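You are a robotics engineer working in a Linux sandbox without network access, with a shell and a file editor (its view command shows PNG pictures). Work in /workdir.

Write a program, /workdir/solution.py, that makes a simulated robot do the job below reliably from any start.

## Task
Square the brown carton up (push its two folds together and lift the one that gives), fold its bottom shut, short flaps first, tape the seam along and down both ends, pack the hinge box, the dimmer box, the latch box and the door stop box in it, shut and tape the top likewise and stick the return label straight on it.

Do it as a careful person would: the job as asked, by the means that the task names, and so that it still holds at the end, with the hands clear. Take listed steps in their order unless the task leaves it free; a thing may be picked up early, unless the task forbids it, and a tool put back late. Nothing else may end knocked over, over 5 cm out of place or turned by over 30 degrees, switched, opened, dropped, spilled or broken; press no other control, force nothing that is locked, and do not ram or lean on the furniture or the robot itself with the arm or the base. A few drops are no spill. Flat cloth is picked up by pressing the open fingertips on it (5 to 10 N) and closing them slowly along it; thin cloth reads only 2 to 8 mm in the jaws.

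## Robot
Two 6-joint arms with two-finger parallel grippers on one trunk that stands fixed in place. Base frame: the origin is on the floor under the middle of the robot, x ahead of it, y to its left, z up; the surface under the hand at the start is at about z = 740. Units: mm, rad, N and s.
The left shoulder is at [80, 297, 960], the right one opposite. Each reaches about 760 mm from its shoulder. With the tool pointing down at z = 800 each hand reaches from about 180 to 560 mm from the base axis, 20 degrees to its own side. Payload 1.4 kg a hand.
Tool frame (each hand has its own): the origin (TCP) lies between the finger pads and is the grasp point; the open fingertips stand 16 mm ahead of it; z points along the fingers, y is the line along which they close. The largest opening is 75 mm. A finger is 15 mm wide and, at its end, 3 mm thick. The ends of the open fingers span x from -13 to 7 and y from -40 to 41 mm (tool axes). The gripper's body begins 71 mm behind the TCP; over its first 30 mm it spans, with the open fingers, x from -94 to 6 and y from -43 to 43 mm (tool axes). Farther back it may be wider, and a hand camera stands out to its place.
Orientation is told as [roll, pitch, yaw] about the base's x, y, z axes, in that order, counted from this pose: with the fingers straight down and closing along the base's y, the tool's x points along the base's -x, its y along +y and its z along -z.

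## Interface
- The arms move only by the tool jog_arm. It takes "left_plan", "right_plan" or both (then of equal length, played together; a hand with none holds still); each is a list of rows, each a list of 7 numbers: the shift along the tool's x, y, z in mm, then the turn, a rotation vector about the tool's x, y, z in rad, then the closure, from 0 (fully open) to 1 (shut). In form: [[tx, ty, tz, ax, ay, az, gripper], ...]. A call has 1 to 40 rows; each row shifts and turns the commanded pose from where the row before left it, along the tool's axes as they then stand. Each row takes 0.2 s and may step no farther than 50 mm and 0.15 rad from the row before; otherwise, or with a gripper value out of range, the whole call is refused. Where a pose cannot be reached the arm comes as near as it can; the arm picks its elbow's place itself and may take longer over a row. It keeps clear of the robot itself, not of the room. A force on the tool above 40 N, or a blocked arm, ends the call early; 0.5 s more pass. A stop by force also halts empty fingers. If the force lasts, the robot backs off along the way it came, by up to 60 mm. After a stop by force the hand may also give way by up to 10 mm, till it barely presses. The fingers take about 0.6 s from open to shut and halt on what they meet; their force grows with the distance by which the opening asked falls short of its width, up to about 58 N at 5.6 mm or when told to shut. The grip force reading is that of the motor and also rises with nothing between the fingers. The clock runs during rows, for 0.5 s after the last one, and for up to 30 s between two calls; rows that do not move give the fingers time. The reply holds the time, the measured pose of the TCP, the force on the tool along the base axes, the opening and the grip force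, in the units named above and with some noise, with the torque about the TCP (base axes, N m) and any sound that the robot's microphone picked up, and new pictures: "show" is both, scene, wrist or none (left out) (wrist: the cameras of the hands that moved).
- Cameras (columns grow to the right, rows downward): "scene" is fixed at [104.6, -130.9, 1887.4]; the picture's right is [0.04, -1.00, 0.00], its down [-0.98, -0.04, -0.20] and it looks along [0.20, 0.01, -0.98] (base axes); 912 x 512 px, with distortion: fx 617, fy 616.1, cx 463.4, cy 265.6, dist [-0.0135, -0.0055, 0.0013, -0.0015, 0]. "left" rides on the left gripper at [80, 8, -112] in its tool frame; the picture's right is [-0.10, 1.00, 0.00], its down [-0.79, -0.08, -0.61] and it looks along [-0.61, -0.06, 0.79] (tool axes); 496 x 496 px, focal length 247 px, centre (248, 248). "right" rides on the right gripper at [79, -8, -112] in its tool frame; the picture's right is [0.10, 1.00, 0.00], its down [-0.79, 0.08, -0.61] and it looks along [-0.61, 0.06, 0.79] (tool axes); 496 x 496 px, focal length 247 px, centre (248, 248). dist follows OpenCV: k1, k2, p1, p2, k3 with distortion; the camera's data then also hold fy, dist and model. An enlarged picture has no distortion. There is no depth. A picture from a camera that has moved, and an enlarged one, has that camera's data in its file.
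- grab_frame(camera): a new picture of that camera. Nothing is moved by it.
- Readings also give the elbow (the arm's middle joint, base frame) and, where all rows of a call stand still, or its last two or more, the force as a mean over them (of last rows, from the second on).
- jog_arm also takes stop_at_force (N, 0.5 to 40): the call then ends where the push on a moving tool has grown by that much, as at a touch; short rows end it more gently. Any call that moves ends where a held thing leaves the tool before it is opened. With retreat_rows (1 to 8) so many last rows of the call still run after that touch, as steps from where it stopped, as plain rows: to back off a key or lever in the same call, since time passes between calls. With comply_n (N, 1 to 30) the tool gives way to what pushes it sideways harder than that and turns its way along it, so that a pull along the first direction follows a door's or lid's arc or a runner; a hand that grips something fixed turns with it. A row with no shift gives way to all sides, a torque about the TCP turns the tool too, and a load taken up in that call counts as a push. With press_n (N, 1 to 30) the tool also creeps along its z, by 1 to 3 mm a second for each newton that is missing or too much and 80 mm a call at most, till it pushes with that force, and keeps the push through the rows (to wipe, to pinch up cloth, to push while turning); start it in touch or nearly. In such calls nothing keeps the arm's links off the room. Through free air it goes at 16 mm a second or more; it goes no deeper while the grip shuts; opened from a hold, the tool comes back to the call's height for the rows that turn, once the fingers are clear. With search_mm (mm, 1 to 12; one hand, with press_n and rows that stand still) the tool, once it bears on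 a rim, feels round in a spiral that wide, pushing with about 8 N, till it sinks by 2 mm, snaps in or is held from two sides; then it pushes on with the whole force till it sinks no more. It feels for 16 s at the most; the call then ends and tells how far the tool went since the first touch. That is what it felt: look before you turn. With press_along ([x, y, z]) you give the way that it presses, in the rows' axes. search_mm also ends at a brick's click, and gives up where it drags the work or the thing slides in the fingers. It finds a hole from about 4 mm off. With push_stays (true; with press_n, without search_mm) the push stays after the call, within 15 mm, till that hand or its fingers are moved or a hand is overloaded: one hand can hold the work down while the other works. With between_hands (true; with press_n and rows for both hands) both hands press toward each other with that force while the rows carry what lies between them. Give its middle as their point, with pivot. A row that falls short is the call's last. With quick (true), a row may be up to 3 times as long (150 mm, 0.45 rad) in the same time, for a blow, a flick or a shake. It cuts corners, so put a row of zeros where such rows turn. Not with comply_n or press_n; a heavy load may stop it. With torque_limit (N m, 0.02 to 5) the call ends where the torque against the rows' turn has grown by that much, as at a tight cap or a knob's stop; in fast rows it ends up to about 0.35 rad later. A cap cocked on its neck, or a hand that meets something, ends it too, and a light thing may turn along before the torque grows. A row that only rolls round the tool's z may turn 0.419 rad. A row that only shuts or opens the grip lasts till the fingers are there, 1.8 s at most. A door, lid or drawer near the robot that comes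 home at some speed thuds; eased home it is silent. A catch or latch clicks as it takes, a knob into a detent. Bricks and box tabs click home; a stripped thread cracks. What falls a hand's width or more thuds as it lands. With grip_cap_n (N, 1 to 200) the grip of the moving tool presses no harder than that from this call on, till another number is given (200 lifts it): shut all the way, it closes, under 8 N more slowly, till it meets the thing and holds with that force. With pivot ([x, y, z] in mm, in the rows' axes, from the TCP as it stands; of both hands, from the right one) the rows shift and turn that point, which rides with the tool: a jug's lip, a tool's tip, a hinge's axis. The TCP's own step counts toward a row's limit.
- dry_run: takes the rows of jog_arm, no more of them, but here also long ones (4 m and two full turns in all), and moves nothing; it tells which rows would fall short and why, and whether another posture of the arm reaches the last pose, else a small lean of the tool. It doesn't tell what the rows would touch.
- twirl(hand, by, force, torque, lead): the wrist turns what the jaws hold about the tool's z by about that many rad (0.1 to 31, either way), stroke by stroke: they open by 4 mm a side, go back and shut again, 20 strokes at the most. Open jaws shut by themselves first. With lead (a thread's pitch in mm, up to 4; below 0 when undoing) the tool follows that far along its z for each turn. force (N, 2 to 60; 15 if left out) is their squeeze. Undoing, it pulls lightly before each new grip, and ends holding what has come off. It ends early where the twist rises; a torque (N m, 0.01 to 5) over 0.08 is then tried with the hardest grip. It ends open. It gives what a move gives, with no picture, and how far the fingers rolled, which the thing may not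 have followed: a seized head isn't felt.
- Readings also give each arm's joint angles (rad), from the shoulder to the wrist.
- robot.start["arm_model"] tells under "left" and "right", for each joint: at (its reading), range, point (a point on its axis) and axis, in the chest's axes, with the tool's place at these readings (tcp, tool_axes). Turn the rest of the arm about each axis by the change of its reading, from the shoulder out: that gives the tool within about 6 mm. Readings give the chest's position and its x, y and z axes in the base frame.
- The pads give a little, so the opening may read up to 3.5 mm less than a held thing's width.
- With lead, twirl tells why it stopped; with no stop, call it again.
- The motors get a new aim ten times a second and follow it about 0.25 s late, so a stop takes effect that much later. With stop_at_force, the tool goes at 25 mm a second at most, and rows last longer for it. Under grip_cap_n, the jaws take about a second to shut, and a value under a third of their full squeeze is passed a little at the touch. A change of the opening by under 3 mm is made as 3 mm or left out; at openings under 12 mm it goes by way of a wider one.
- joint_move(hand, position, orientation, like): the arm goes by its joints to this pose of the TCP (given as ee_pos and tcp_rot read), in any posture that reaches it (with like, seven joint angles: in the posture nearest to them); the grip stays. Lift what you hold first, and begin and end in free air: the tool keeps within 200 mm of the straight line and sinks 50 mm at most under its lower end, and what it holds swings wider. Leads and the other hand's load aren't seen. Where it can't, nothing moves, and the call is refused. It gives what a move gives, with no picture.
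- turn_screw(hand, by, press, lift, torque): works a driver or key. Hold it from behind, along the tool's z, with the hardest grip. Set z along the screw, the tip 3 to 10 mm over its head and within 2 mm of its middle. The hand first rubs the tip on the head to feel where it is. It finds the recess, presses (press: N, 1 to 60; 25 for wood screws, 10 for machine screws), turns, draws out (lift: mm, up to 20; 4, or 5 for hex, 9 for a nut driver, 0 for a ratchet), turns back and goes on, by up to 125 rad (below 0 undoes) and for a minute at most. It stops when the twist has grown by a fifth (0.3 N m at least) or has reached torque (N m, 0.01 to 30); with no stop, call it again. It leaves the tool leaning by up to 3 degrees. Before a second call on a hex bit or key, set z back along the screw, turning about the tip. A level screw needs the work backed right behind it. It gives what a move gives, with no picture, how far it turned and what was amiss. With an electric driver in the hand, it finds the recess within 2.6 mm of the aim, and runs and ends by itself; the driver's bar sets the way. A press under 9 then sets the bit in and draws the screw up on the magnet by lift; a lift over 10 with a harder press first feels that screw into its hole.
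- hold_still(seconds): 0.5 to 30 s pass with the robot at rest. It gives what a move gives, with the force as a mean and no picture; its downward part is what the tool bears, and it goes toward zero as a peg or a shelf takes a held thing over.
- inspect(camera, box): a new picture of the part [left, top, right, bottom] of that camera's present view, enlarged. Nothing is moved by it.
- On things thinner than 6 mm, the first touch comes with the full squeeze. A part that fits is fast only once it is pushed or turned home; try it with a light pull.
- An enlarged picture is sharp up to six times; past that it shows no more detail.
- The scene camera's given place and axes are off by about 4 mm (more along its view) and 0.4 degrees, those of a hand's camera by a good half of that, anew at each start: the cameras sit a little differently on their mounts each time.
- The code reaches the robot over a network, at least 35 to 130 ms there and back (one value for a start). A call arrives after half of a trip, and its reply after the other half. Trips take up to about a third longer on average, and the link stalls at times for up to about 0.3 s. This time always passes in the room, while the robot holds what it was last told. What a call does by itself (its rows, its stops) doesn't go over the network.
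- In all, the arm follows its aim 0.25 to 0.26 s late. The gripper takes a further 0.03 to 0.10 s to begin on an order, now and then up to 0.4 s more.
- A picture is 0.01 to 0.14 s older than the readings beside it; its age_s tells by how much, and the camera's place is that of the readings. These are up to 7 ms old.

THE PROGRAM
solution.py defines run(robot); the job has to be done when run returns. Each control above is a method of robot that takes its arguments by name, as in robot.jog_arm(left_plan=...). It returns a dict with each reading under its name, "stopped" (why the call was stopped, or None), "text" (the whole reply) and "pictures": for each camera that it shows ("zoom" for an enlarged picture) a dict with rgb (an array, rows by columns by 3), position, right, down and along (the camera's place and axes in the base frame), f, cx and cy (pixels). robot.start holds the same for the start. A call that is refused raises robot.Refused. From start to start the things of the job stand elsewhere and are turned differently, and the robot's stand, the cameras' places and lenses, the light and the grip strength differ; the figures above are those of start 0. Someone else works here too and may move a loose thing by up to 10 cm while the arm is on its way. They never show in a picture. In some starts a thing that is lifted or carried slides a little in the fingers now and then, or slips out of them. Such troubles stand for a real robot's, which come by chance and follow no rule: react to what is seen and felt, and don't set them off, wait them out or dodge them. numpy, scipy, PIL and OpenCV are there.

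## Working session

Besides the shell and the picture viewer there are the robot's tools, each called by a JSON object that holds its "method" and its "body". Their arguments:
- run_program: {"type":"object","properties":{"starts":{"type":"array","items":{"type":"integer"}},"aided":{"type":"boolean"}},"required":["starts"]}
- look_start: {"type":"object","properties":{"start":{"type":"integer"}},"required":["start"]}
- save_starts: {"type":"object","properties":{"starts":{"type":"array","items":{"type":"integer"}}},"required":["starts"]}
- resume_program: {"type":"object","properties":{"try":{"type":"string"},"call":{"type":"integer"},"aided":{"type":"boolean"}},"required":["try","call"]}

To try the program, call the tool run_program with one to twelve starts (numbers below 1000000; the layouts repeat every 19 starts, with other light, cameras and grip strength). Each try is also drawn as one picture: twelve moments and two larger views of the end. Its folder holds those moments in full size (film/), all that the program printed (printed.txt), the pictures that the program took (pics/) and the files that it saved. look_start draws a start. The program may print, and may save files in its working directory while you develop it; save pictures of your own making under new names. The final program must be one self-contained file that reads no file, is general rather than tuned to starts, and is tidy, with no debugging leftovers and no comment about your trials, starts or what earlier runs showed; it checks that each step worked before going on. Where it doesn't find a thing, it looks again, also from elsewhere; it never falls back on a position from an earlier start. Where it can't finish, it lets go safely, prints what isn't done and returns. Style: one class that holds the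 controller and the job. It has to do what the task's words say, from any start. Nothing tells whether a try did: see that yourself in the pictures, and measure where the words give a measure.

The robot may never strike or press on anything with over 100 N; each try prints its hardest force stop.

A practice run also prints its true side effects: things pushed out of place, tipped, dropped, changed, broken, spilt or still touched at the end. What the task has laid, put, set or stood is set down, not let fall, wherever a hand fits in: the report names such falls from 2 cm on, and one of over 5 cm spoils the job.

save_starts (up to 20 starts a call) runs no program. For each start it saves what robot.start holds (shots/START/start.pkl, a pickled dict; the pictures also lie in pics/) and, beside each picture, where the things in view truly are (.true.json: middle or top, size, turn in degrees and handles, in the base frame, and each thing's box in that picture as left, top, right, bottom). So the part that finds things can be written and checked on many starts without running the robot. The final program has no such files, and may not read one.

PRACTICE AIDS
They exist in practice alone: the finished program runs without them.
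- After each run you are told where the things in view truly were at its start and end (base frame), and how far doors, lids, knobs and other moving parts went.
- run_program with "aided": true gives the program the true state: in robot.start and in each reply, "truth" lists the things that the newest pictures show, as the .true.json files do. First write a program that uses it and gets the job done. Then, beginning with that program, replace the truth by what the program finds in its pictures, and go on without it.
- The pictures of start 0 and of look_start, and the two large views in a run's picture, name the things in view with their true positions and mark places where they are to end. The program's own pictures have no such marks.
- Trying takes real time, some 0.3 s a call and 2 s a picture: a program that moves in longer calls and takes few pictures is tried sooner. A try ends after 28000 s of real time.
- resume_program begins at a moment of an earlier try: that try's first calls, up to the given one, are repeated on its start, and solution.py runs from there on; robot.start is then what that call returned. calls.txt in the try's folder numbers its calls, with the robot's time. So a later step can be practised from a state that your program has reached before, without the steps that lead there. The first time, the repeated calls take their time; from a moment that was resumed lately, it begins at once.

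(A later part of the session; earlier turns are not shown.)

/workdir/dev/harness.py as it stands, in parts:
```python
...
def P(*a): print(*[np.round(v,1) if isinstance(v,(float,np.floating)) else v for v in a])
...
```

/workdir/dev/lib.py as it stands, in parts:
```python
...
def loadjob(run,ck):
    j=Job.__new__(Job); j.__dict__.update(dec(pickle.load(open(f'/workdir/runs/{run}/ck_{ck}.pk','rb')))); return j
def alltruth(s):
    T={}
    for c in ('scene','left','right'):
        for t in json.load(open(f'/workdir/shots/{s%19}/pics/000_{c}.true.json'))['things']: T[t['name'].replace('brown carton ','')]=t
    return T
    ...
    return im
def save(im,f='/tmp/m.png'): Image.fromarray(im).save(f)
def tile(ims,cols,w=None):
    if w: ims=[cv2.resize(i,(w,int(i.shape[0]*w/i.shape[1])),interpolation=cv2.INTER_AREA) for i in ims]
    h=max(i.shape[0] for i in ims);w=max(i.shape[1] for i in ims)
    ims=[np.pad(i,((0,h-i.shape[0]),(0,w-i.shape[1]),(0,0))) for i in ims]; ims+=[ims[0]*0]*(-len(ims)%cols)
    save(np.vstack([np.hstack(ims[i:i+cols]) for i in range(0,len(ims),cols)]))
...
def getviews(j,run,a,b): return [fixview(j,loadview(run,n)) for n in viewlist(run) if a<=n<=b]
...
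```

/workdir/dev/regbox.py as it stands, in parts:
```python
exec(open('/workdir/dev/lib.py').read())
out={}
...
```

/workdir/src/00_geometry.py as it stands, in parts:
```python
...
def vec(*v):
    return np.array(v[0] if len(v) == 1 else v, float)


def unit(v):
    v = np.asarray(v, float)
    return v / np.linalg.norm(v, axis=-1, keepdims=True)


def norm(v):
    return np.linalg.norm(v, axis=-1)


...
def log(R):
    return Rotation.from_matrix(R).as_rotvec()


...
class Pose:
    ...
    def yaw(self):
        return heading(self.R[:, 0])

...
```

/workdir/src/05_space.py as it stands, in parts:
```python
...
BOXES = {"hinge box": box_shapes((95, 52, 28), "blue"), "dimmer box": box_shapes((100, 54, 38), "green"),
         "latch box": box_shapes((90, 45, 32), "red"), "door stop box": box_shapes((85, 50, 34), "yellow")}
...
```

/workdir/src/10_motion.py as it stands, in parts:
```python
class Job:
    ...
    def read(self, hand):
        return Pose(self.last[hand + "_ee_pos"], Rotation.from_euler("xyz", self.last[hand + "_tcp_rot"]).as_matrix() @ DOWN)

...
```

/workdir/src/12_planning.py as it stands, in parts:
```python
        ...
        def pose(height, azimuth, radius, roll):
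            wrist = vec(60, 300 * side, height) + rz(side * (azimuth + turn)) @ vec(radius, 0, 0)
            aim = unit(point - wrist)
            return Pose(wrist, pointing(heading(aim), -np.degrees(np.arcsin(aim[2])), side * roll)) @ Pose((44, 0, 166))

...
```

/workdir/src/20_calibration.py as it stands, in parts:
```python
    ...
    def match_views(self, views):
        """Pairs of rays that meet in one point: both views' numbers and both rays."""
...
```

```bash
cd /workdir && cat src/05_space.py src/07_vision.py; ls runs | tail -20
```

```text
class Block:
    """A box-shaped body: the pose of its middle, its size and, if it is to be known by that, its colour."""

    def __init__(self, pose, size, colour=""):
        self.pose, self.size, self.colour = pose, vec(size), colour

    def corners(self):
        return self.pose(vec(list(product((-0.5, 0.5), repeat=3))) * self.size)

    def balls(self, radius=8.0, step=22.0):
        """Balls that fill it."""
        radius = min(radius, self.size.min() / 2)
        grid = product(*[np.linspace(radius - s / 2, s / 2 - radius, int(np.ceil((s - 2 * radius) / step)) + 1) for s in self.size])
        return placed(self.pose, vec([(*point, radius) for point in grid]))


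def chain(a, b, count):
    """Balls (x, y, z, radius) in a row."""
    return np.linspace(a, b, count)


FINGER = np.vstack([chain((4, 1.5, 13, 3), (3, 3, -6, 4), 4), chain((-5, 1.5, 13, 3), (-17, 3, -6, 4), 4),
                    chain((1, 5, -16, 6), (-3, 11, -50, 11), 4), chain((-28, 5, -16, 6), (-84, 11, -52, 11), 6),
                    chain((-18, 8, -32, 9), (-44, 11, -50, 11), 2)])
PALM = np.vstack([chain((-80, y, -76, 19), (0, y, -76, 19), 4) for y in (-28, 0, 28)]
                 + [chain((-44, 0, -108, 31), (-44, 0, -166, 34), 3), chain((0, 0, -122, 9), (66, 0, -122, 9), 5),
                    [(89, 0, -122, 23)]])


def placed(pose, balls):
    return np.c_[pose(balls[:, :3]), balls[:, 3]]


def arm_balls(hand, q, opening, held=None):
    """Balls that cover the fingers, the hand, the arm and what it holds."""
    tool = forward(hand, q)
    finger = FINGER + (0, opening / 2, 0, 0)
    out, up = vec(np.cos(q[0]), -SIDE[hand] * np.sin(q[0]), 0), vec(0, 0, 1)
    fore = q[1] + q[2] - np.pi / 2
    along, over = [(out * np.cos(a) - up * np.sin(a)) for a in (fore + q[3], fore + q[3] - np.pi / 2)]
    shoulder = vec(60, 300 * SIDE[hand], 960) + 20 * out
    elbow = shoulder + 264 * (out * np.sin(q[1]) + up * np.cos(q[1]))
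    wrist = tool(-44, 0, -166.25)
    joint = wrist - 74 * along
    return np.vstack([placed(tool, np.vstack([finger, finger * (1, -1, 1, 1), PALM] + ([] if held is None else [held]))),
                      [np.r_[wrist + 50 * over, 42], np.r_[wrist - 40 * along + 35 * over, 32]],
                      chain(np.r_[joint, 42], np.r_[joint - 245 * (out * np.cos(fore) - up * np.sin(fore)), 44], 6),
                      chain(np.r_[elbow, 52], np.r_[0.5 * (elbow + shoulder), 46], 3)])


def distance(balls, blocks):
    """The least gap between balls and blocks."""
    if not blocks:
        return 999.0
    local = (balls[None, :, :3] - vec([b.pose.p for b in blocks])[:, None]) @ vec([b.pose.R for b in blocks])
    beyond = np.abs(local) - vec([b.size for b in blocks])[:, None] / 2
    return (norm(np.maximum(beyond, 0)) + np.minimum(beyond.max(2), 0) - balls[:, 3]).min()


def ball_distance(a, b):
    return (cdist(a[:, :3], b[:, :3]) - a[:, 3:] - b[:, 3]).min()


def spot_at(x, y, yaw):
    """A place on the table."""
    return Pose((x, y, TABLE), rz(yaw))


def table_grid(xs, ys):
    return np.stack(np.meshgrid(xs, ys, TABLE), -1)[:, :, 0]


class Carton:
    """The carton on a spot of the table, standing with its middle at some height or (without one) lying with its upper
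    end toward the robot. It is square at 90 degrees. Its own axes: x across, y along the seam, z toward the upper end.
    Walls and flaps are counted +y, -y (short), +x, -x (long); a flap's angle tells how far it is folded in."""

    WIDTH, LENGTH, BOARD, FLAP, SHORT, LONG = 170.0, 240.0, 3.5, 85.0, 47.0, 50.5
    HALF = vec(WIDTH / 2 + BOARD, LENGTH / 2 + BOARD, LONG + BOARD / 2)
    ON_FLAPS, ON_BOTTOM = LONG + FLAP, HALF[2]
    SET = 0.56  # the share of its folding that a flap keeps when it is let go

    def __init__(self, spot, height=None, square=90.0, upper=(0, 0, 0, 0), lower=(0, 0, 0, 0)):
        self.spot, self.height, self.square, self.upper, self.lower = spot, height, square, vec(upper), vec(lower)
        if height is None:
            self.pose = spot @ Pose(vec(0, -self.WIDTH * cos(square), 2 * self.BOARD + self.WIDTH * sin(square)) / 2, ry(-90))
        else:
            self.pose = spot + height * UP

    def moved(self, spot, square=None):
        return Carton(spot, self.height, square or self.square, self.upper, self.lower)

    def sprung(self):
        """The carton when its upper flaps are let go without tape."""
        return Carton(self.spot, self.height, self.square, np.minimum(self.upper, (80, 80, 50, 50)), self.lower)

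    @staticmethod
    def flat(spot):
        """The room that it takes while it lies flat."""
        return Block(spot @ Pose((0, -85, 20)), (250, 400, 40))

    def wall(self, k):
        """The pose of a wall's middle (x outward), its width and half its height."""
        side, board = 1 - 2 * (k % 2), Pose((self.BOARD / 2, 0, 0))
        if k < 2:
            return self.pose @ Pose((0, side * self.LENGTH / 2, 0), rz(self.square - 90 + side * 90)) @ board, self.WIDTH, self.SHORT
        middle = side * self.WIDTH / 2 * vec(sin(self.square), -cos(self.square), 0)
        return self.pose @ Pose(middle, rz(90 - side * 90)) @ board, self.LENGTH, self.LONG

    def flap(self, k, end=1, angle=None):
        """The pose of a flap's hinge: x out of its outer face, z from the hinge to its edge."""
        wall, _, half = self.wall(k)
        angle = (self.upper if end > 0 else self.lower)[k] if angle is None else angle
        return wall @ Pose((0, 0, end * half), rx(90 - 90 * end) @ ry(-angle))

    def blocks(self):
        """The four walls, the upper flaps and the lower flaps."""
        walls = [self.wall(k) for k in range(4)]
        return ([Block(pose, (self.BOARD, width, 2 * half), "card") for pose, width, half in walls]
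                + [Block(self.flap(k, end).ahead(self.FLAP / 2), (self.BOARD, 160 if k < 2 else 240, self.FLAP), "card")
                   for end in (1, -1) for k in range(4)])


def on_handle(back, tilt, roll, lean=0):
    """A pose of the tool across the tape gun's handle."""
    return Pose((-back, 34, abs(lean) / 7 - 3), rx(lean) @ ry(-tilt) @ rz(roll) @ DOWN)


class Gun:
    """The tape gun. Its frame lies in the roller: x away from the handle, y to the roll's side, z up when it lies."""

    ROLLER = 12.0
    LYING = Pose((105, -60, 29))  # from the spot under its roll
    FOREHAND, BACKHAND = LYING @ on_handle(205, 25, 0), LYING @ on_handle(184, 15, 180)
    GRASPS = [on_handle(*style, lean) for lean in (0, 25, -25, 40, -40, 50, -50)
              for style in ((205, 25, 0), (184, 15, 180), (198, 34, 0), (205, 43, 0), (216, 10, 0), (184, -5, 180), (195, -25, 180))]
    BALLS = np.vstack([chain((-280, 34, 0, 16), (-176, 34, 0, 16), 6), chain((0, 0, -16, 13), (0, 0, 16, 13), 3), [(-35, 20, 0, 27)],
                       [(-107 + 27 * cos(a), 60 + 27 * sin(a), 0, 29) for a in range(0, 360, 60)]])

    @staticmethod
    def blocks(place):
        return [Block(place @ Pose((-230, 34, 0)), (128, 24, 30)), Block(place @ Pose((-26, 14, 0)), (76, 52, 54))] + [
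            Block(place @ Pose((-107, 60, 0), rz(turn)), (104, 43, 58)) for turn in (0, 45, 90, 135)]

    @staticmethod
    def parts(place):
        """The handle, the tape on its way to the roller, the roll and its hub, as they look."""
        return [Block(place @ Pose((-229, 34, 0)), (128, 24, 30), "red"), Block(place @ Pose((-34, 39, 0), rz(-62)), (102, 1, 48), "tape")] + [
            Block(place @ Pose((-105, 60, 0), rz(turn)), (across, across * 0.158, height), colour)
            for across, height, colour in ((106, 48, "tape"), (71, 49, "red")) for turn in range(0, 180, 18)]

    @staticmethod
    def upright(tilt):
        """Its axes when it is drawn along +y with the handle leaning ahead."""
        return rx(-tilt) @ vec((0, 0, -1), (0, -1, 0), (-1, 0, 0))


class Shape:
    """How a thing looks, what room it takes and how it is carried, all from its spot on the table. Its patch (colour, height
    and size) gives it away, and it is gripped across its first part."""

    def __init__(self, looks, patch, yaws, room=None, balls=None, weight=1.5, middle=(0, 0, 15), squeeze=22):
        self.looks, self.patch, self.yaws, self.room = looks, patch, yaws, room or looks
        self.balls = looks[0].balls(14) if balls is None else balls
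        self.width, self.weight, self.middle, self.squeeze = looks[0].size[1], weight, middle, squeeze

    def parts(self, spot):
        return [Block(spot @ b.pose, b.size, b.colour) for b in self.looks]

    def blocks(self, spot):
        return [Block(spot @ b.pose, b.size) for b in self.room]


def box_shapes(size, colour):
    """A box lying flat, on its side and on its end."""
    return [Shape([Block(Pose((0, 0, size[c] / 2)), (size[a], size[b], size[c]), colour)], (colour, size[c] / 2, 70), range(0, 180, 36))
            for a, b, c in ((0, 1, 2), (0, 2, 1), (1, 2, 0))]


def leaflet(thickness):
    """The propped-up leaflet. Its foot lies in shade and tells nothing."""
    foot = Pose((-67, 0, 0), ry(26.8))
    return [Block(foot @ Pose((thickness / 2, 0, 148.5)), (thickness, 420, 297), "white"), Block(foot.ahead(28), (4, 424, 60))]


BOXES = {"hinge box": box_shapes((95, 52, 28), "blue"), "dimmer box": box_shapes((100, 54, 38), "green"),
         "latch box": box_shapes((90, 45, 32), "red"), "door stop box": box_shapes((85, 50, 34), "yellow")}
LABEL = Block(Pose((0, 0, 75)), (114, 76, 1), "white")
SHAPES = {"leaflet": [Shape(leaflet(1), ("white", 133, 200), (0, -30, 30), leaflet(40))],
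          "gun": [Shape(Gun.parts(Gun.LYING), ("tape", 30, 110), range(0, 360, 45), Gun.blocks(Gun.LYING),
                        placed(Gun.LYING, Gun.BALLS), 3.4, (-20, -15, 29), 200)],
          "label": [Shape([LABEL, Block(Pose((26, 0, 37)), (118, 120, 74))], ("white", 75, 90), (0, -30, 30))], **BOXES,
          "carton": [Shape(Carton(Pose(), None, 2).blocks(), ("card", 5, 220), (0, -30, 30))]}


COLOURS = {"card": (30, 20, 0.21), "tape": (31, 12, 0.55), "red": (0, 16, 0.3), "yellow": (48, 12.5, 0.52), "green": (130, 45, 0.16),
           "blue": (220, 30, 0.25)}  # hue, its spread and least saturation, with the table's grey for white


def cast(origin, rays, blocks):
    """How far each ray runs to each block (9999 where it misses)."""
    R, half = vec([b.pose.R for b in blocks]), vec([b.size for b in blocks])[:, None] / 2
    start, pace = (origin - vec([b.pose.p for b in blocks]))[:, None] @ R, 1 / (rays @ R + 1e-12)
    enter, leave = (-start * pace - half * abs(pace)).max(2), (-start * pace + half * abs(pace)).min(2)
    return np.where((enter < leave) & (enter > 0), enter, 9999)


def edge_points(parts):
    """Points along the edges of blocks: each one's block, its place in the block's axes and the edge's axis."""
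    step = max(b.size.max() for b in parts) / 14
    found = []
    for n, axis in product(range(len(parts)), range(3)):
        count = round(parts[n].size[axis] / step)
        found += [np.r_[n, np.roll(((i + 0.5) / count - 0.5, a, b), axis) * parts[n].size, np.eye(3)[axis]]
                  for i, a, b in product(range(count), (-0.5, 0.5), (-0.5, 0.5))]
    found = vec(found)
    return found[:, 0].astype(int), found[:, 1:4], found[:, 4:]


class View:
    """A picture with the place and lens of its camera."""

    def __init__(self, name, picture):
        self.name, self.rgb = name, picture["rgb"]
        R = np.column_stack([picture[k] for k in ("right", "down", "along")])
        self.told = self.pose = Pose(picture["position"], Rotation.from_matrix(R).as_matrix())
        self.f = vec(picture["f"], picture.get("fy") or picture["f"])
        self.c = vec(picture["cx"], picture["cy"])
        self.dist = None if picture.get("dist") is None else vec(picture["dist"])
        self.size = vec(self.rgb.shape[1], self.rgb.shape[0])
        self.hands = self.balls = self.grey = self.grid = self.arm_depth = self.depth = None
        self.maps, self.strain = {}, 0.5

    def project(self, points):
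        """Pixels (from the picture's corner) of points; those behind the camera land far outside."""
        d = (np.asarray(points, float) - self.pose.p) @ self.pose.R
        depth = np.maximum(d[..., 2], 1e-3)
        x, y = np.clip(d[..., 0] / depth, -50, 50), np.clip(d[..., 1] / depth, -50, 50)
        if self.dist is not None:
            k1, k2, p1, p2, k3 = self.dist
            r2 = np.minimum(x * x + y * y, 2.0)
            k = 1 + r2 * (k1 + r2 * (k2 + r2 * k3))
            x, y = x * k + 2 * p1 * x * y + p2 * (r2 + 2 * x * x), y * k + p1 * (r2 + 2 * y * y) + 2 * p2 * x * y
        return np.stack([x, y], -1) * self.f + self.c

    def rays(self, pixels):
        """Unit rays through pixels, in the camera's axes."""
        xy = (np.atleast_2d(pixels) - self.c) / self.f
        if self.dist is not None:
            xy = cv2.undistortPoints(xy[:, None], np.eye(3), self.dist)[:, 0]
        return unit(np.c_[xy, np.ones(len(xy))])

    def inside(self, pixels, border=2):
        return ((pixels > border) & (pixels < self.size - border)).all(-1)

    def sample(self, pixels, image):
        uv = (pixels * image.shape[1] / self.size[0] - 0.5).astype(np.float32)
        return cv2.remap(image, uv[..., 0], uv[..., 1], cv2.INTER_LINEAR, borderMode=cv2.BORDER_REPLICATE)

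    def screen(self, blocks):
        """Note how far the camera sees in each direction before the arms or these blocks are in the way."""
        if self.arm_depth is None:
            columns, rows = np.int32(self.size * 112 / self.size[1])
            self.grid = self.rays((np.mgrid[:rows, :columns][::-1].reshape(2, -1).T + 0.5) * self.size / (columns, rows)) @ self.pose.R.T
            balls = self.balls - np.r_[self.pose.p, -2]
            balls = balls[norm(balls[:, :3]) > balls[:, 3] + 25]
            ahead = self.grid @ balls[:, :3].T
            hit = ahead > np.sqrt(norm(balls[:, :3]) ** 2 - balls[:, 3] ** 2)
            self.arm_depth = np.where(hit, ahead - balls[:, 3], 9999).min(1).reshape(rows, columns)
        depth = np.minimum(self.arm_depth, cast(self.pose.p, self.grid, blocks).min(0).reshape(self.arm_depth.shape))
        self.depth = cv2.erode(np.float32(depth), np.ones((3, 3)))
        return self

    def sees(self, points):
        """The pixels of points (rows by columns of them), and which of them are in sight."""
        pixels = self.project(points)
        return pixels, self.inside(pixels) & (self.sample(pixels, self.depth) > norm(points - self.pose.p) - 8)

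    def likeness(self, colour):
        """How much each pixel is of a colour, from 0 to 1. Print in it, and a box's white panels, count with it."""
        if colour not in self.maps:
            hue, depth, light = cv2.split(cv2.cvtColor(np.float32(cv2.GaussianBlur(self.rgb, (0, 0), 0.7) / self.grey), cv2.COLOR_RGB2HSV))
            if colour == "white":
                like = ramp(light, 1.2, 1.6) * ramp(depth, 0.28, 0.14)
            else:
                middle, spread, least = COLOURS[colour]
                like = ramp(depth, least - 0.08, least + 0.08) * ramp(abs(wrap(hue - middle)), 1.2 * spread, 0.8 * spread) * ramp(light, 0.1, 0.22)
            like = np.float32(like)
            if colour not in ("card", "tape"):
                patches = cv2.findContours(np.uint8(like > 0.5), cv2.RETR_EXTERNAL, cv2.CHAIN_APPROX_SIMPLE)[0]
                filled = np.zeros_like(like)
                for patch in patches:
                    cv2.fillPoly(filled, [patch if colour == "white" else cv2.convexHull(patch)], 1)
                like = np.maximum(like, cv2.erode(filled, np.ones((3, 3))))
            if colour not in ("card", "tape", "white"):
                white = self.likeness("white") * cv2.resize(np.float32(self.arm_depth > 9000), like.shape[::-1])
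                both = cv2.morphologyEx(np.maximum(like, white), cv2.MORPH_CLOSE, np.ones((5, 5)))
                patch = cv2.connectedComponents(np.uint8(both > 0.5))[1]
                share = np.bincount(patch.ravel(), like.ravel()) / (np.bincount(patch.ravel()) + 1)
                like = np.maximum(like, 0.8 * both * (share[patch] > 0.3))
            self.maps[colour] = like
        return self.maps[colour]

    def outline(self, parts, edges, reach):
        """Hold the outline of coloured blocks against the picture. For each edge point on it: the point's number, the way
        outward, how far that way the colour ends (mm), how clearly it does, and how much colour lies within the point."""
        owner, local, along = edges
        R, middle = vec([b.pose.R for b in parts])[owner], vec([b.pose.p for b in parts])[owner]
        points = np.einsum("nij,nj->ni", R, local) + middle
        facing = (np.einsum("nji,nj->ni", R, self.pose.p - points) * local > 0) & (along == 0)
        k = np.flatnonzero((facing.sum(1) == 1) & self.sees(points[None])[1][0])
        out = unit(np.cross(np.einsum("nij,nj->ni", R[k], along[k]), points[k] - self.pose.p))
        out *= np.sign(np.sum(out * (points[k] - middle[k]), 1))[:, None]
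        colours = np.array([b.colour for b in parts] + [""])
        first = [np.vstack([cast(self.pose.p, unit(points[k] + mm * out - self.pose.p), parts), np.full(len(k), 9000)]).argmin(0) for mm in (-0.3, 3, 11)]
        own = colours[owner[k]]
        keep = (own != "") & (colours[first[0]] == own) & (colours[first[1]] != own) & (colours[first[2]] != own)
        k, out, own = k[keep], out[keep], own[keep]
        if not len(k):
            return k, out, *np.zeros((3, 0))
        steps = np.linspace(-1, 1, 20) * (reach + 2 * norm(points[k] - self.pose.p) / self.f[0])[:, None]
        pixels, seen = self.sees(points[k, None] + steps[..., None] * out[:, None])
        like = sum((own == colour)[:, None] * self.sample(pixels, self.likeness(colour)) for colour in set(own))
        gain = np.cumsum(seen * (like - 0.5), 1)
        top = gain[:, :-1].max(1)
        belief = np.exp(3 * (gain[:, :-1] - top[:, None]))
        clear, filled = ramp(np.minimum(top, top - gain[:, -1]), 0.2, 1.5), like[:, :5].mean(1)
        if reach < 10:  # where card meets its like, a step in shade tells the edge
            shade = np.pad(np.log(self.sample(pixels, self.rgb) + 12.0), ((0, 0), (3, 3), (0, 0)), "edge")
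            step = norm(sum(shade[:, 4 + i:23 + i] - shade[:, 3 - i:22 - i] for i in range(4))) / 4
            alike = (own == "card") & (clear < 0.5) & (filled > 0.5) & seen.all(1)
            belief[alike] = (step ** 6 + 1e-12)[alike]
            clear[alike] = np.maximum(clear, ramp(step.max(1), 0.12, 0.35))[alike]
        return k, out, np.sum(belief * (steps[:, 1:] + steps[:, :-1]), 1) / belief.sum(1) / 2, clear, filled


def fit(views, model, seeds, spread, reach=30):
    """Fit a model (numbers to coloured blocks) to pictures, each of which may be a little off. Gives the numbers that fit
    best, from the best of the seeds, and the share of the model's outline that the pictures bear out."""
    edges, count = edge_points(model(vec(seeds[0]))), len(spread)
    excuse = 0.7 * any(part.colour in ("card", "tape", "white") for part in model(vec(seeds[0])))  # these often meet their like

    def places(x):
        parts = model(x)
        return np.einsum("nij,nj->ni", vec([b.pose.R for b in parts])[edges[0]], edges[1]) + vec([b.pose.p for b in parts])[edges[0]]

    def improve(x, seed, reach):
        parts, points = model(x[:count]), places(x[:count])
        slopes = np.stack([places(x[:count] + step) - points for step in np.eye(count) * 0.1], -1) * 10
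        A, b, borne, total = np.diag(spread ** -2), (seed - x) / spread ** 2, 0.0, 0.1
        for n, view in enumerate(views):
            own = np.r_[:count, count + 3 * n + np.arange(3)]
            k, out, end, clear, filled = view.outline([Block(p.pose + x[own[-3:]], p.size, p.colour) for p in parts], edges, reach)
            far = norm(points[k] - view.pose.p)
            doubt = 0.8 + far * (0.5 / view.f[0] + (0.0012 if view.name == "scene" else 0.002))
            trust = clear / (1 + end ** 2 / (doubt ** 2 + reach ** 2 / 3))
            J, weight = np.c_[np.einsum("ni,nij->nj", out, slopes[k]), out], trust / doubt ** 2 / 4
            A[np.ix_(own, own)] += J.T * weight @ J
            b[own] += J.T @ (weight * end)
            borne += np.sum((trust + filled / 2 - 0.5) / doubt)
            total += np.sum((1 - excuse * filled * (1 - clear)) / doubt)
        return x + np.linalg.solve(A, b), seed, borne / (total + 2)

    spread = np.r_[spread, np.repeat([view.strain + norm(view.pose.p - places(vec(seeds[0])).mean(0)) / 280 for view in views], 3)]
    tries = [(np.r_[seed, np.zeros(3 * len(views))],) * 3 for seed in seeds]
    for n, reach in enumerate([reach, *np.geomspace(reach, 3, 7)]):
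        tries = sorted((improve(x, seed, reach) for x, seed, _ in tries), key=lambda t: -t[2])[:max(2, 96 >> n)]
    return tries[0][0][:count], tries[0][2]


091_start44
091_start45
091_start46
091_start47
091_start48
092_start49
092_start51
092_start52
093_start18
094_start18
094_start37
095_start18
095_start37
096_start18
097_start18
098_start18
098_start37
098_start50
098_start53
099_start18
```

```bash
cd /workdir && cat > /tmp/a.py <<'E'
exec(open('/workdir/dev/lib.py').read())
import matplotlib; matplotlib.use('Agg'); import matplotlib.pyplot as plt
runs=sys.argv[1:]
fig,ax=plt.subplots(len(runs),3,figsize=(16,4.2*len(runs)),squeeze=False)
for r,run in enumerate(runs):
    j=loadjob(run,'found'); V=[v for v in getviews(j,run,0,j.ncall)]
    print(run,len(V),[(v.name[0],v.call) for v in V], np.degrees([*j.offset.values()]).round(1))
    f,s,ra,rb=j.match_views(V)
    R=vec([v.pose.R for v in V]);P=vec([v.pose.p for v in V])
    a,b=np.einsum("nij,nj->ni",R[f],ra),np.einsum("nij,nj->ni",R[s],rb)
    n=np.cross(a,b); d=P[s]-P[f]
    ta=(np.cross(d,b)*n).sum(1)/(n*n).sum(1); miss=abs((d*unit(n)).sum(1))
    X=P[f]+a*ta[:,None]; ok=(miss<2)&(norm(n)>.3)&(abs(X[:,2]-760)<70)
    X=X[ok]; print(len(X))
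    k=abs(X[:,2]-742)<18
    c=ax[r,0].scatter(-X[k,1],X[k,0],c=X[k,2],s=4,cmap='jet',vmin=725,vmax=755); plt.colorbar(c); ax[r,0].set_aspect(1)
    ax[r,1].plot(-X[:,1],X[:,2],'.',ms=1); ax[r,2].plot(X[:,0],X[:,2],'.',ms=1); ax[r,1].grid(); ax[r,2].grid()
plt.tight_layout(); plt.savefig('/tmp/m.png',dpi=70)
E
python3 /tmp/a.py 098_start18 098_start37 098_start50
```

```text
Traceback (most recent call last):
  File "/tmp/a.py", line 2, in <module>
    import matplotlib; matplotlib.use('Agg'); import matplotlib.pyplot as plt
    ^^^^^^^^^^^^^^^^^
ModuleNotFoundError: No module named 'matplotlib'
```

View /tmp/m.png

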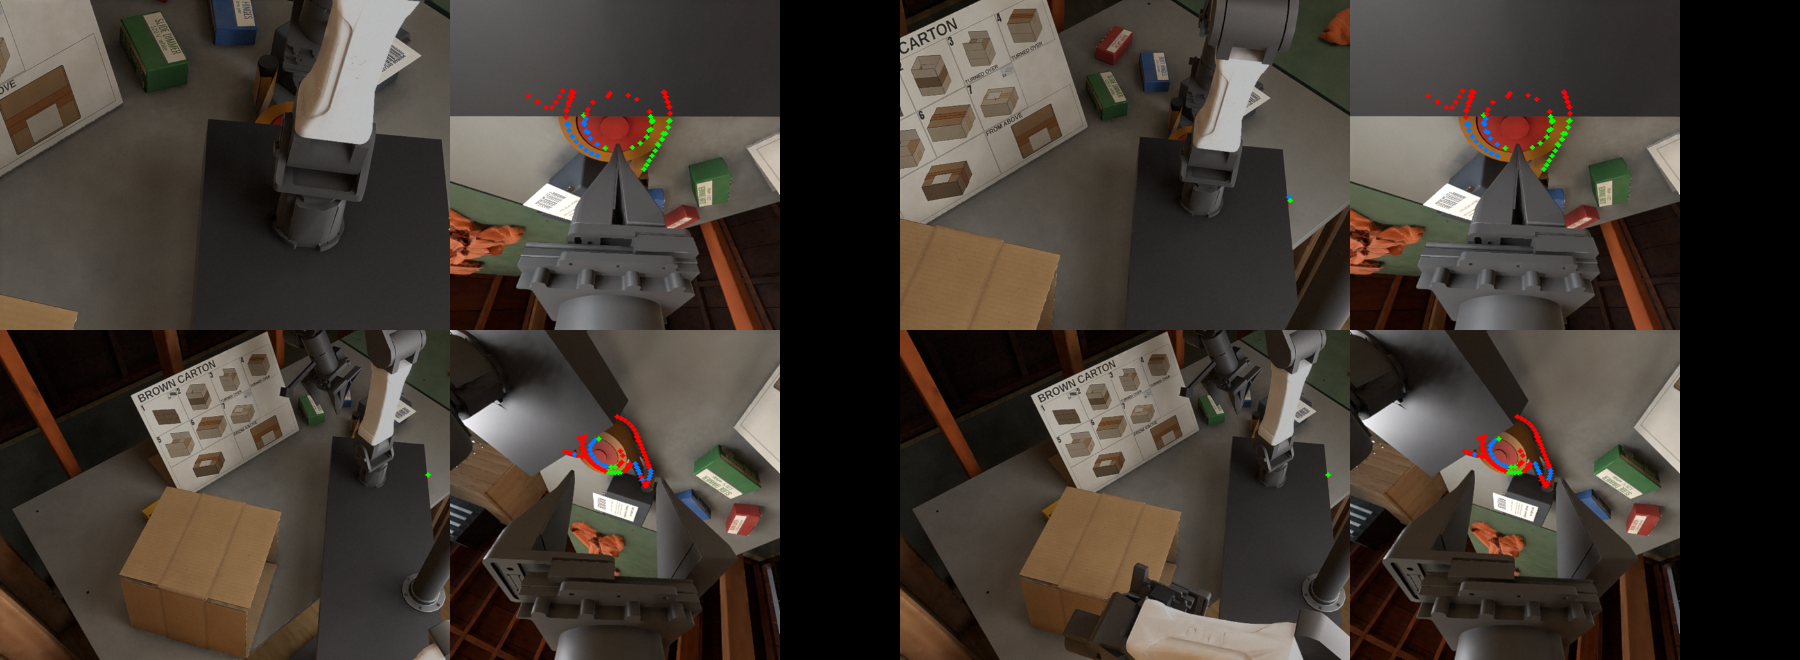

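```bash
cd /workdir && cat > /tmp/a.py <<'E'
exec(open('/workdir/dev/lib.py').read())
runs=sys.argv[1:]; ims=[]
for r,run in enumerate(runs):
    j=loadjob(run,'found'); V=[v for v in getviews(j,run,0,j.ncall)]
    print(run,len(V),''.join(v.name[0] for v in V), np.degrees([*j.offset.values()]).round(1).tolist())
    f,s,ra,rb=j.match_views(V)
    R=vec([v.pose.R for v in V]);P=vec([v.pose.p for v in V])
    a,b=np.einsum("nij,nj->ni",R[f],ra),np.einsum("nij,nj->ni",R[s],rb)
    n=np.cross(a,b); d=P[s]-P[f]
    ta=(np.cross(d,b)*n).sum(1)/(n*n).sum(1); miss=abs((d*unit(n)).sum(1))
    X=P[f]+a*ta[:,None]; ok=(miss<2)&(norm(n)>.3)&(abs(X[:,2]-760)<70)
    X=X[ok]; print(len(X))
    im=np.full((500,800,3),255,np.uint8); side=im.copy()
    for x in X:
        if abs(x[2]-742)<18:
            c=cv2.applyColorMap(np.uint8([[np.clip((x[2]-725)/30*255,0,255)]]),cv2.COLORMAP_JET)[0,0,::-1].tolist()
            cv2.circle(im,(int(400-x[1]/2),int(450-x[0]/2)),2,c,-1)
        cv2.circle(side,(int(400-x[1]/2),int(400-(x[2]-740)*4)),1,(0,0,0),-1)
    for z in (740,750,730,815): cv2.line(side,(0,400-(z-740)*4),(800,400-(z-740)*4),(255,0,0),1)
    ims+=[im,side]
tile(ims,2)
E
python3 /tmp/a.py 098_start18 098_start37 098_start50
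```

```text
098_start18 23 lrlrlrlrlrlrlrsrrrrrrrs [[2.0, -0.3, 0.6, -4.6, -1.3, 0.2], [-2.1, 1.6, -0.3, 2.6, 1.6, 2.4]]
4899
098_start37 23 lrlrlrlrlrlrlrsrrrrrrrs [[2.1, -0.2, 1.1, -5.1, -1.2, 0.6], [-2.4, 1.5, -0.3, 2.7, 1.7, 2.2]]
3413
098_start50 15 lrlrlrlrlrlrlrs [[1.2, 0.2, -0.1, -1.4, 1.0, 3.1], [-0.7, 0.2, 0.3, 0.9, 0.9, 2.4]]
1843
```

View /tmp/m.png

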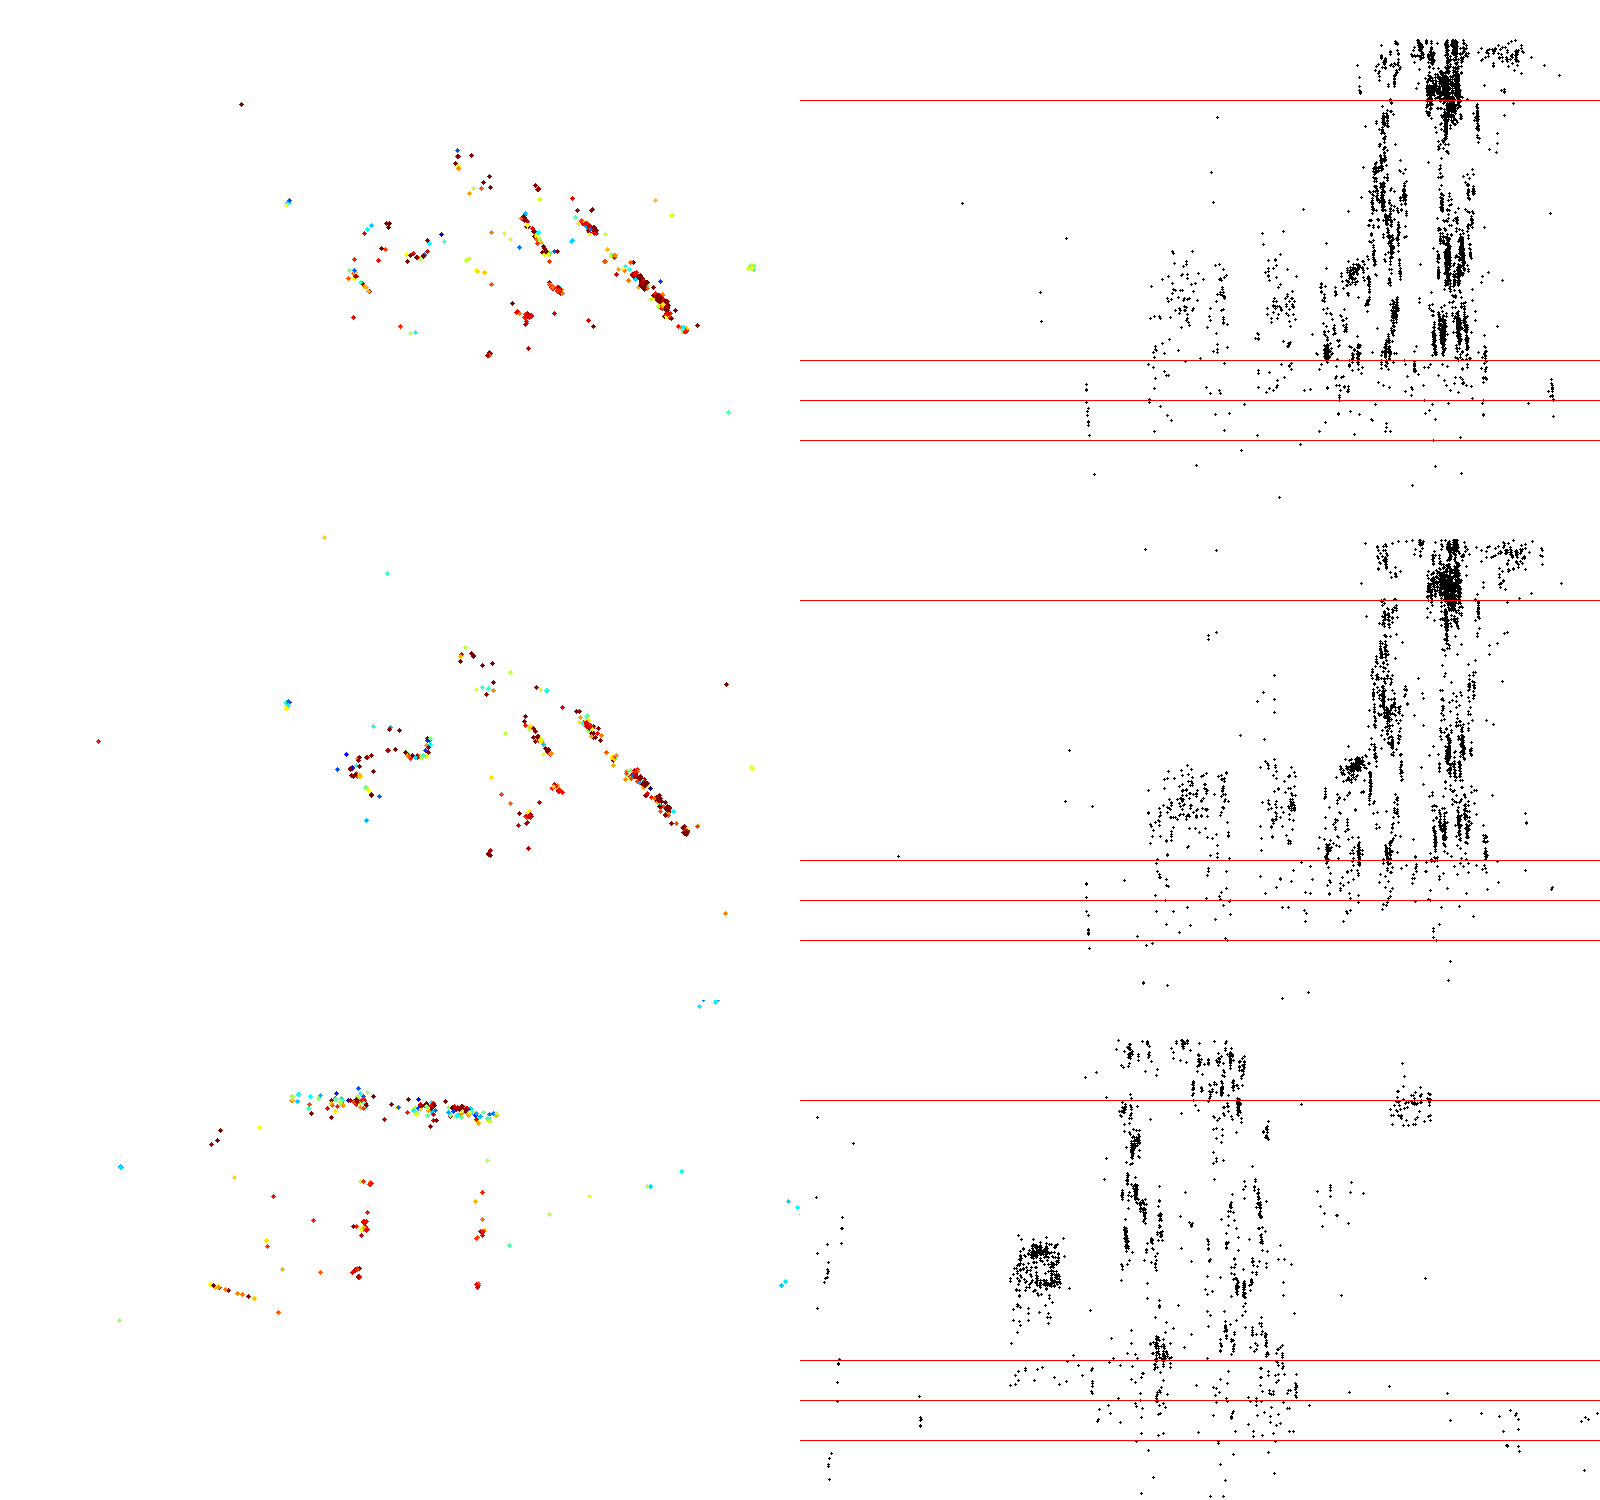

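```bash
cd /workdir && cat > /tmp/b.py <<'E'
exec(open('/workdir/dev/lib.py').read())
for L in (0,12,18):
    s=pickle.load(open(f'/workdir/shots/{L}/start.pkl','rb'))
    print(L,{k:v for k,v in s.items() if 'chest' in k})
T=alltruth(18)
j=loadjob('098_start18','found')
for n,t in T.items(): print(n,{k:v for k,v in t.items() if k not in('name','box')})
for n,s in j.spots.items(): print(n,s.p.round(0),round(s.yaw(),1))
print({k:(v.p.round(1),np.degrees(log(v.R)).round(2)) for k,v in j.lens_error.items()})
E
python3 /tmp/b.py
```

```text
0 {'chest position': [0.0, -0.2, 959.9], 'chest axes': [[1.0, -0.0004, 0.0], [0.0004, 1.0, 0.0], [0.0, 0.0, 1.0]]}
12 {'chest position': [-0.1, -0.0, 960.0], 'chest axes': [[1.0, 0.0003, 0.0], [-0.0003, 1.0, 0.0], [0.0, 0.0, 1.0]]}
18 {'chest position': [0.1, 0.0, 960.0], 'chest axes': [[1.0, 0.0, 0.0], [0.0, 1.0, 0.0], [0.0, 0.0, 1.0]]}
brown carton {'centre': [276.0, -171.0, 742.0], 'size': [240.0, 101.0, 4.0], 'yaw': -133.0, 'tilt': 0, 'foot_top_z': [740.0, 743.0]}
hinge box {'centre': [347.0, 65.0, 754.0], 'size': [95.0, 52.0, 28.0], 'yaw': -134.0, 'tilt': 0, 'foot_top_z': [740.0, 768.0]}
inside {'top': [243.0, -140.0, 828.0], 'size': [228.0, 158.0], 'yaw': -133.0}
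dimmer box {'centre': [461.0, -278.0, 759.0], 'size': [100.0, 54.0, 38.0], 'yaw': -146.0, 'tilt': 0, 'foot_top_z': [740.0, 778.0]}
latch box {'centre': [417.0, 6.0, 756.0], 'size': [90.0, 45.0, 32.0], 'yaw': -101.0, 'tilt': 0, 'foot_top_z': [740.0, 772.0]}
door stop box {'centre': [578.0, -145.0, 757.0], 'size': [85.0, 50.0, 34.0], 'yaw': 43.0, 'tilt': 0, 'foot_top_z': [740.0, 774.0]}
return label {'centre': [-12.0, -621.0, 815.0], 'size': [76.0, 114.0, 0.0], 'yaw': -133.0, 'tilt': 0, 'foot_top_z': [814.0, 816.0]}
back top flap {'centre': [228.0, -359.0, 752.0], 'handles': [[253.0, -383.0, 752.0]], 'moves': 'turns', 'axis': [0.69, 0.73, 0.0], 'pivot': [196.0, -329.0, 752.0], 'now': 0.0, 'shut_open': [90.0, 0.0]}
front top flap {'centre': [344.0, -235.0, 742.0], 'handles': [[369.0, -259.0, 742.0]], 'moves': 'turns', 'axis': [-0.69, -0.73, 0.0], 'pivot': [313.0, -206.0, 742.0], 'now': 0.0, 'shut_open': [90.0, 0.0]}
left top flap {'centre': [365.0, -207.0, 749.0], 'handles': [[391.0, -231.0, 749.0]], 'moves': 'turns', 'axis': [0.69, 0.73, -0.03], 'pivot': [334.0, -178.0, 749.0], 'now': 0.0, 'shut_open': [90.0, 0.0]}
back wall {'centre': [159.0, -295.0, 752.0], 'moves': 'turns', 'axis': [-0.73, 0.69, 0.0], 'pivot': [77.0, -382.0, 750.0], 'now': 178.0, 'shut_open': [90.0, 0.0]}
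left wall {'centre': [300.0, -145.0, 749.0], 'moves': 'turns', 'axis': [-0.73, 0.69, 0.0], 'pivot': [242.0, -207.0, 750.0], 'now': 2.0, 'shut_open': [90.0, 0.0]}
leaflet {'centre': [475.0, -476.0, 873.0], 'size': [420.0, 193.0, 265.0], 'yaw': -133.0, 'tilt': 0, 'foot_top_z': [740.0, 1005.0]}
back bottom flap {'centre': [91.0, -230.0, 752.0], 'handles': [[39.0, -235.0, 752.0]], 'moves': 'turns', 'axis': [-0.69, -0.73, 0.0], 'pivot': [122.0, -260.0, 752.0], 'now': 0.0, 'shut_open': [90.0, 0.0]}
front bottom flap {'centre': [208.0, -107.0, 742.0], 'handles': [[209.0, -54.0, 742.0]], 'moves': 'turns', 'axis': [0.69, 0.73, 0.0], 'pivot': [239.0, -136.0, 742.0], 'now': 0.0, 'shut_open': [90.0, 0.0]}
left bottom flap {'centre': [235.0, -84.0, 749.0], 'handles': [[191.0, -80.0, 750.0]], 'moves': 'turns', 'axis': [-0.69, -0.73, 0.03], 'pivot': [266.0, -113.0, 749.0], 'now': 0.0, 'shut_open': [90.0, 0.0]}
leaflet [ 441. -480.  740.] -45.8
gun [  34. -493.  740.] -43.9
label [ -40. -627.  740.] -45.9
hinge box [347.  51. 740.] 44.2
dimmer box [ 444. -296.  740.] 32.7
latch box [414.  -9. 740.] 77.1
door stop box [ 567. -168.  740.] 40.3
carton [ 266. -183.  740.] -45.3
{'left': (array([ 2.9,  0.7, -1.9]), array([ 0.3, -0. , -0.2])), 'right': (array([-2.3,  0.6,  1.6]), array([-0.2, -0.1,  0. ])), 'scene': (array([-9.3,  1.3, -1.1]), array([0.7, 1.4, 1. ]))}
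```

```bash
cd /workdir && cat > /tmp/b.py <<'E'
exec(open('/workdir/dev/lib.py').read())
s=pickle.load(open(f'/workdir/shots/18/start.pkl','rb'))
print(json.dumps(s['arm_model']['right']))
D={}
for L in range(19):
    run=[f for f in sorted(glob.glob('/workdir/runs/*/ck_found.pk')) if int(f.split('start')[-1].split('/')[0])%19==L][-1].split('/')[-2]
    j=loadjob(run,'found'); V=getviews(j,run,0,j.ncall)[:23 if L==18 else 15]
    f,s,ra,rb=j.match_views(V)
    R=vec([v.pose.R for v in V]);P=vec([v.pose.p for v in V])
    a,b=np.einsum("nij,nj->ni",R[f],ra),np.einsum("nij,nj->ni",R[s],rb)
    t=unit(P[s]-P[f]); lever=np.hypot(norm(np.cross(b,t)),norm(np.cross(t,a))); e=(np.cross(a,b)*t).sum(1)/lever
    ok=(abs(e)<.012)&(lever>.2)
    T=alltruth(L)
    d=[(j.spots[n].p[:2]-T[n]['centre'][:2]).round(0).tolist() for n in BOXES]
    print(L,run,ok.sum(),d,np.degrees(log(j.lens_error['scene'].R)).round(1),j.lens_error['scene'].p.round(0),np.degrees([*j.offset.values()]).round(1).tolist(),flush=True)
    D[L]=dict(run=run,f=f[ok],s=s[ok],ra=ra[ok],rb=rb[ok])
pickle.dump(D,open('/workdir/dev/matches.pk','wb'))
E
python3 /tmp/b.py
```

```text
{"at": [-0.00192, 0.07418, 0.0, 1.82876, 1.23901, 1.56661, -0.00192], "range": [[-2.58309, 3.01942], [-1.53589, 2.05949], [0.0, 0.0], [0.03491, 3.05433], [-1.53589, 1.53589], [0.03491, 3.10669], [-2.05949, 2.05949]], "point": [[60.0, -300.0, -40.9], [80.0, -300.0, 0.0], [80.0, -300.0, 0.0], [99.6, -300.1, 263.3], [350.7, -300.5, 240.1], [390.2, -300.6, 166.1], [350.7, -300.4, 130.8]], "axis": [[0.0, 0.0, 1.0], [0.002, 1.0, 0.0], [0.0, 0.0, 0.0], [0.002, 1.0, 0.0], [0.002, 1.0, 0.0], [-1.0, 0.002, 0.0002], [-0.0002, 0.0042, -1.0]], "slides": [false, false, false, false, false, false, false], "tcp": [306.7, -299.9, -0.2], "tool_axes": [[-1.0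, 0.0001, 0.0002], [0.0001, 1.0, 0.0042], [-0.0002, 0.0042, -1.0]]}
0 090_start38 12037 [[-13.0, 1.0], [-12.0, -2.0], [-12.0, -0.0], [-11.0, -2.0]] [-0.4 -0.1 -0.2] [ 1. -1. -5.] [[-0.8, 0.1, 0.2, 2.3, -2.2, 0.9], [-0.3, -0.1, 0.5, 1.9, -1.4, 0.7]]
1 090_start39 6831 [[13.0, -12.0], [17.0, -10.0], [11.0, -20.0], [18.0, -15.0]] [-0.   0.7  1.2] [-2.  3. -2.] [[2.1, -0.2, 0.1, -3.7, 0.1, -2.4], [-1.5, 0.3, -0.3, 1.9, 1.6, 0.3]]
2 091_start40 9030 [[-5.0, -5.0], [-7.0, -6.0], [-9.0, -7.0], [-6.0, -6.0]] [ 0.1 -0.5  0.4] [ 0. -2. -4.] [[0.2, -0.0, 0.4, 0.6, -0.2, 2.4], [-0.2, -0.0, 0.1, 1.3, -0.5, 0.7]]
3 090_start41 6432 [[-16.0, 1.0], [-17.0, 3.0], [-16.0, 3.0], [-13.0, 4.0]] [-0.6  0.3 -0.8] [1. 4. 4.] [[-0.1, 0.2, 0.2, 2.9, 2.0, 4.0], [-0.4, 0.4, 0.2, 0.9, -2.7, 0.4]]
4 091_start42 6767 [[0.0, 3.0], [0.0, 3.0], [-1.0, 2.0], [1.0, 2.0]] [-0.  -0.4  0.3] [ 1. -2. -1.] [[0.2, 0.4, -0.5, -0.5, 0.2, -6.1], [0.5, 0.5, 0.0, -0.2, 1.6, -3.3]]
5 091_start43 8631 [[-6.0, 1.0], [-7.0, 2.0], [-6.0, 3.0], [-3.0, 4.0]] [-0.3 -0.  -0.5] [-0.  3. -2.] [[-0.6, -0.1, 0.4, 0.5, -0.6, 0.6], [0.4, -0.3, 0.2, -0.5, 0.1, 1.0]]
6 091_start44 7331 [[3.0, -8.0], [3.0, -14.0], [-0.0, -16.0], [-3.0, -14.0]] [-0.3  0.3  1.1] [-2.  2. -2.] [[1.8, 0.1, -0.2, -0.7, 0.9, 1.5], [-1.1, 0.3, 0.4, 2.3, 0.8, -1.7]]
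7 091_start45 7380 [[-14.0, 3.0], [-15.0, 5.0], [-15.0, 4.0], [-14.0, 8.0]] [-0.3 -0.  -0.7] [ 2.  1. -5.] [[-1.1, -0.0, 0.4, 3.0, -1.0, 0.0], [0.8, -0.1, 0.0, 0.9, -0.1, 2.2]]
8 091_start46 10827 [[-2.0, 2.0], [-2.0, 2.0], [-1.0, 2.0], [0.0, 3.0]] [-0.1 -0.3  0.3] [-0. -2.  8.] [[-0.5, 0.2, 0.4, -0.8, -0.9, -2.3], [-1.3, 0.3, 0.0, -0.1, -3.3, 4.3]]
9 091_start47 7244 [[-18.0, -4.0], [-17.0, -5.0], [-17.0, -5.0], [-18.0, -6.0]] [-0.1 -0.8  0.7] [-4.  8. -3.] [[-0.1, 0.1, -0.0, 4.1, -0.7, 3.9], [-0.2, 0.4, 0.1, 4.3, -0.5, -6.9]]
10 091_start48 8191 [[-4.0, 4.0], [-7.0, 8.0], [-4.0, 6.0], [-3.0, 7.0]] [-0.3  0.2 -0.8] [ 3. -5.  3.] [[-0.4, 0.5, -0.6, 1.2, 1.3, -1.6], [1.4, 0.1, -0.3, -1.4, 1.6, 3.2]]
11 078_start11 10484 [[-11.0, 1.0], [-10.0, 3.0], [-8.0, 6.0], [-9.0, 7.0]] [-0.2  0.2 -1.3] [  0.   4. -11.] [[-0.9, -0.4, 0.4, 1.6, -0.0, -0.1], [1.6, -0.3, 0.1, -1.4, 0.6, -1.9]]
12 098_start50 6926 [[3.0, -5.0], [4.0, -6.0], [3.0, -7.0], [2.0, -10.0]] [0.2 0.3 0.5] [-4. -4.  4.] [[1.2, 0.2, -0.1, -1.4, 1.0, 3.1], [-0.7, 0.2, 0.3, 0.9, 0.9, 2.4]]
13 088_start32 7498 [[1.0, -3.0], [-2.0, -8.0], [-0.0, -6.0], [1.0, -7.0]] [ 0.2 -0.1  0.2] [-4. -7.  3.] [[1.0, 0.1, 0.4, -1.0, 0.2, 0.4], [-1.2, 0.4, -0.3, 1.7, -0.6, -2.7]]
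14 088_start33 9552 [[15.0, -14.0], [22.0, -16.0], [20.0, -19.0], [20.0, -28.0]] [-0.3  0.7  1.6] [-1.  4.  1.] [[2.5, -0.2, 0.1, -4.4, -0.5, 4.6], [-2.3, 0.4, 0.2, 2.8, 1.4, 1.7]]
15 098_start53 7821 [[-5.0, -6.0], [-5.0, -7.0], [-7.0, -7.0], [-6.0, -10.0]] [-0.5 -0.   0.8] [-3.  6. -0.] [[0.9, 0.4, -0.5, 1.1, 0.7, 2.2], [-0.6, 0.6, -0.2, 2.3, 0.6, -2.5]]
16 088_start35 10070 [[-9.0, -4.0], [-9.0, -4.0], [-10.0, -4.0], [-9.0, -4.0]] [ 0.1 -0.6  0.9] [-10.   3.  -4.] [[0.8, 0.1, 0.3, 1.3, 0.4, 1.8], [-0.6, 0.3, -0.0, 3.8, -0.7, 0.5]]
17 088_start36 7647 [[-6.0, 4.0], [-9.0, 5.0], [-7.0, 9.0], [-6.0, 15.0]] [-0.5 -0.1 -1. ] [-1.  6. -3.] [[-1.1, 0.4, -0.7, 2.1, 0.4, -0.4], [1.8, -0.3, 0.9, -3.3, 1.6, 0.0]]
18 098_start37 12539 [[0.0, -14.0], [-16.0, -20.0], [-2.0, -17.0], [-10.0, -26.0]] [-0.1  1.7  1.8] [-3. -5.  2.] [[2.1, -0.2, 1.1, -5.1, -1.2, 0.6], [-2.4, 1.5, -0.3, 2.7, 1.7, 2.2]]
```

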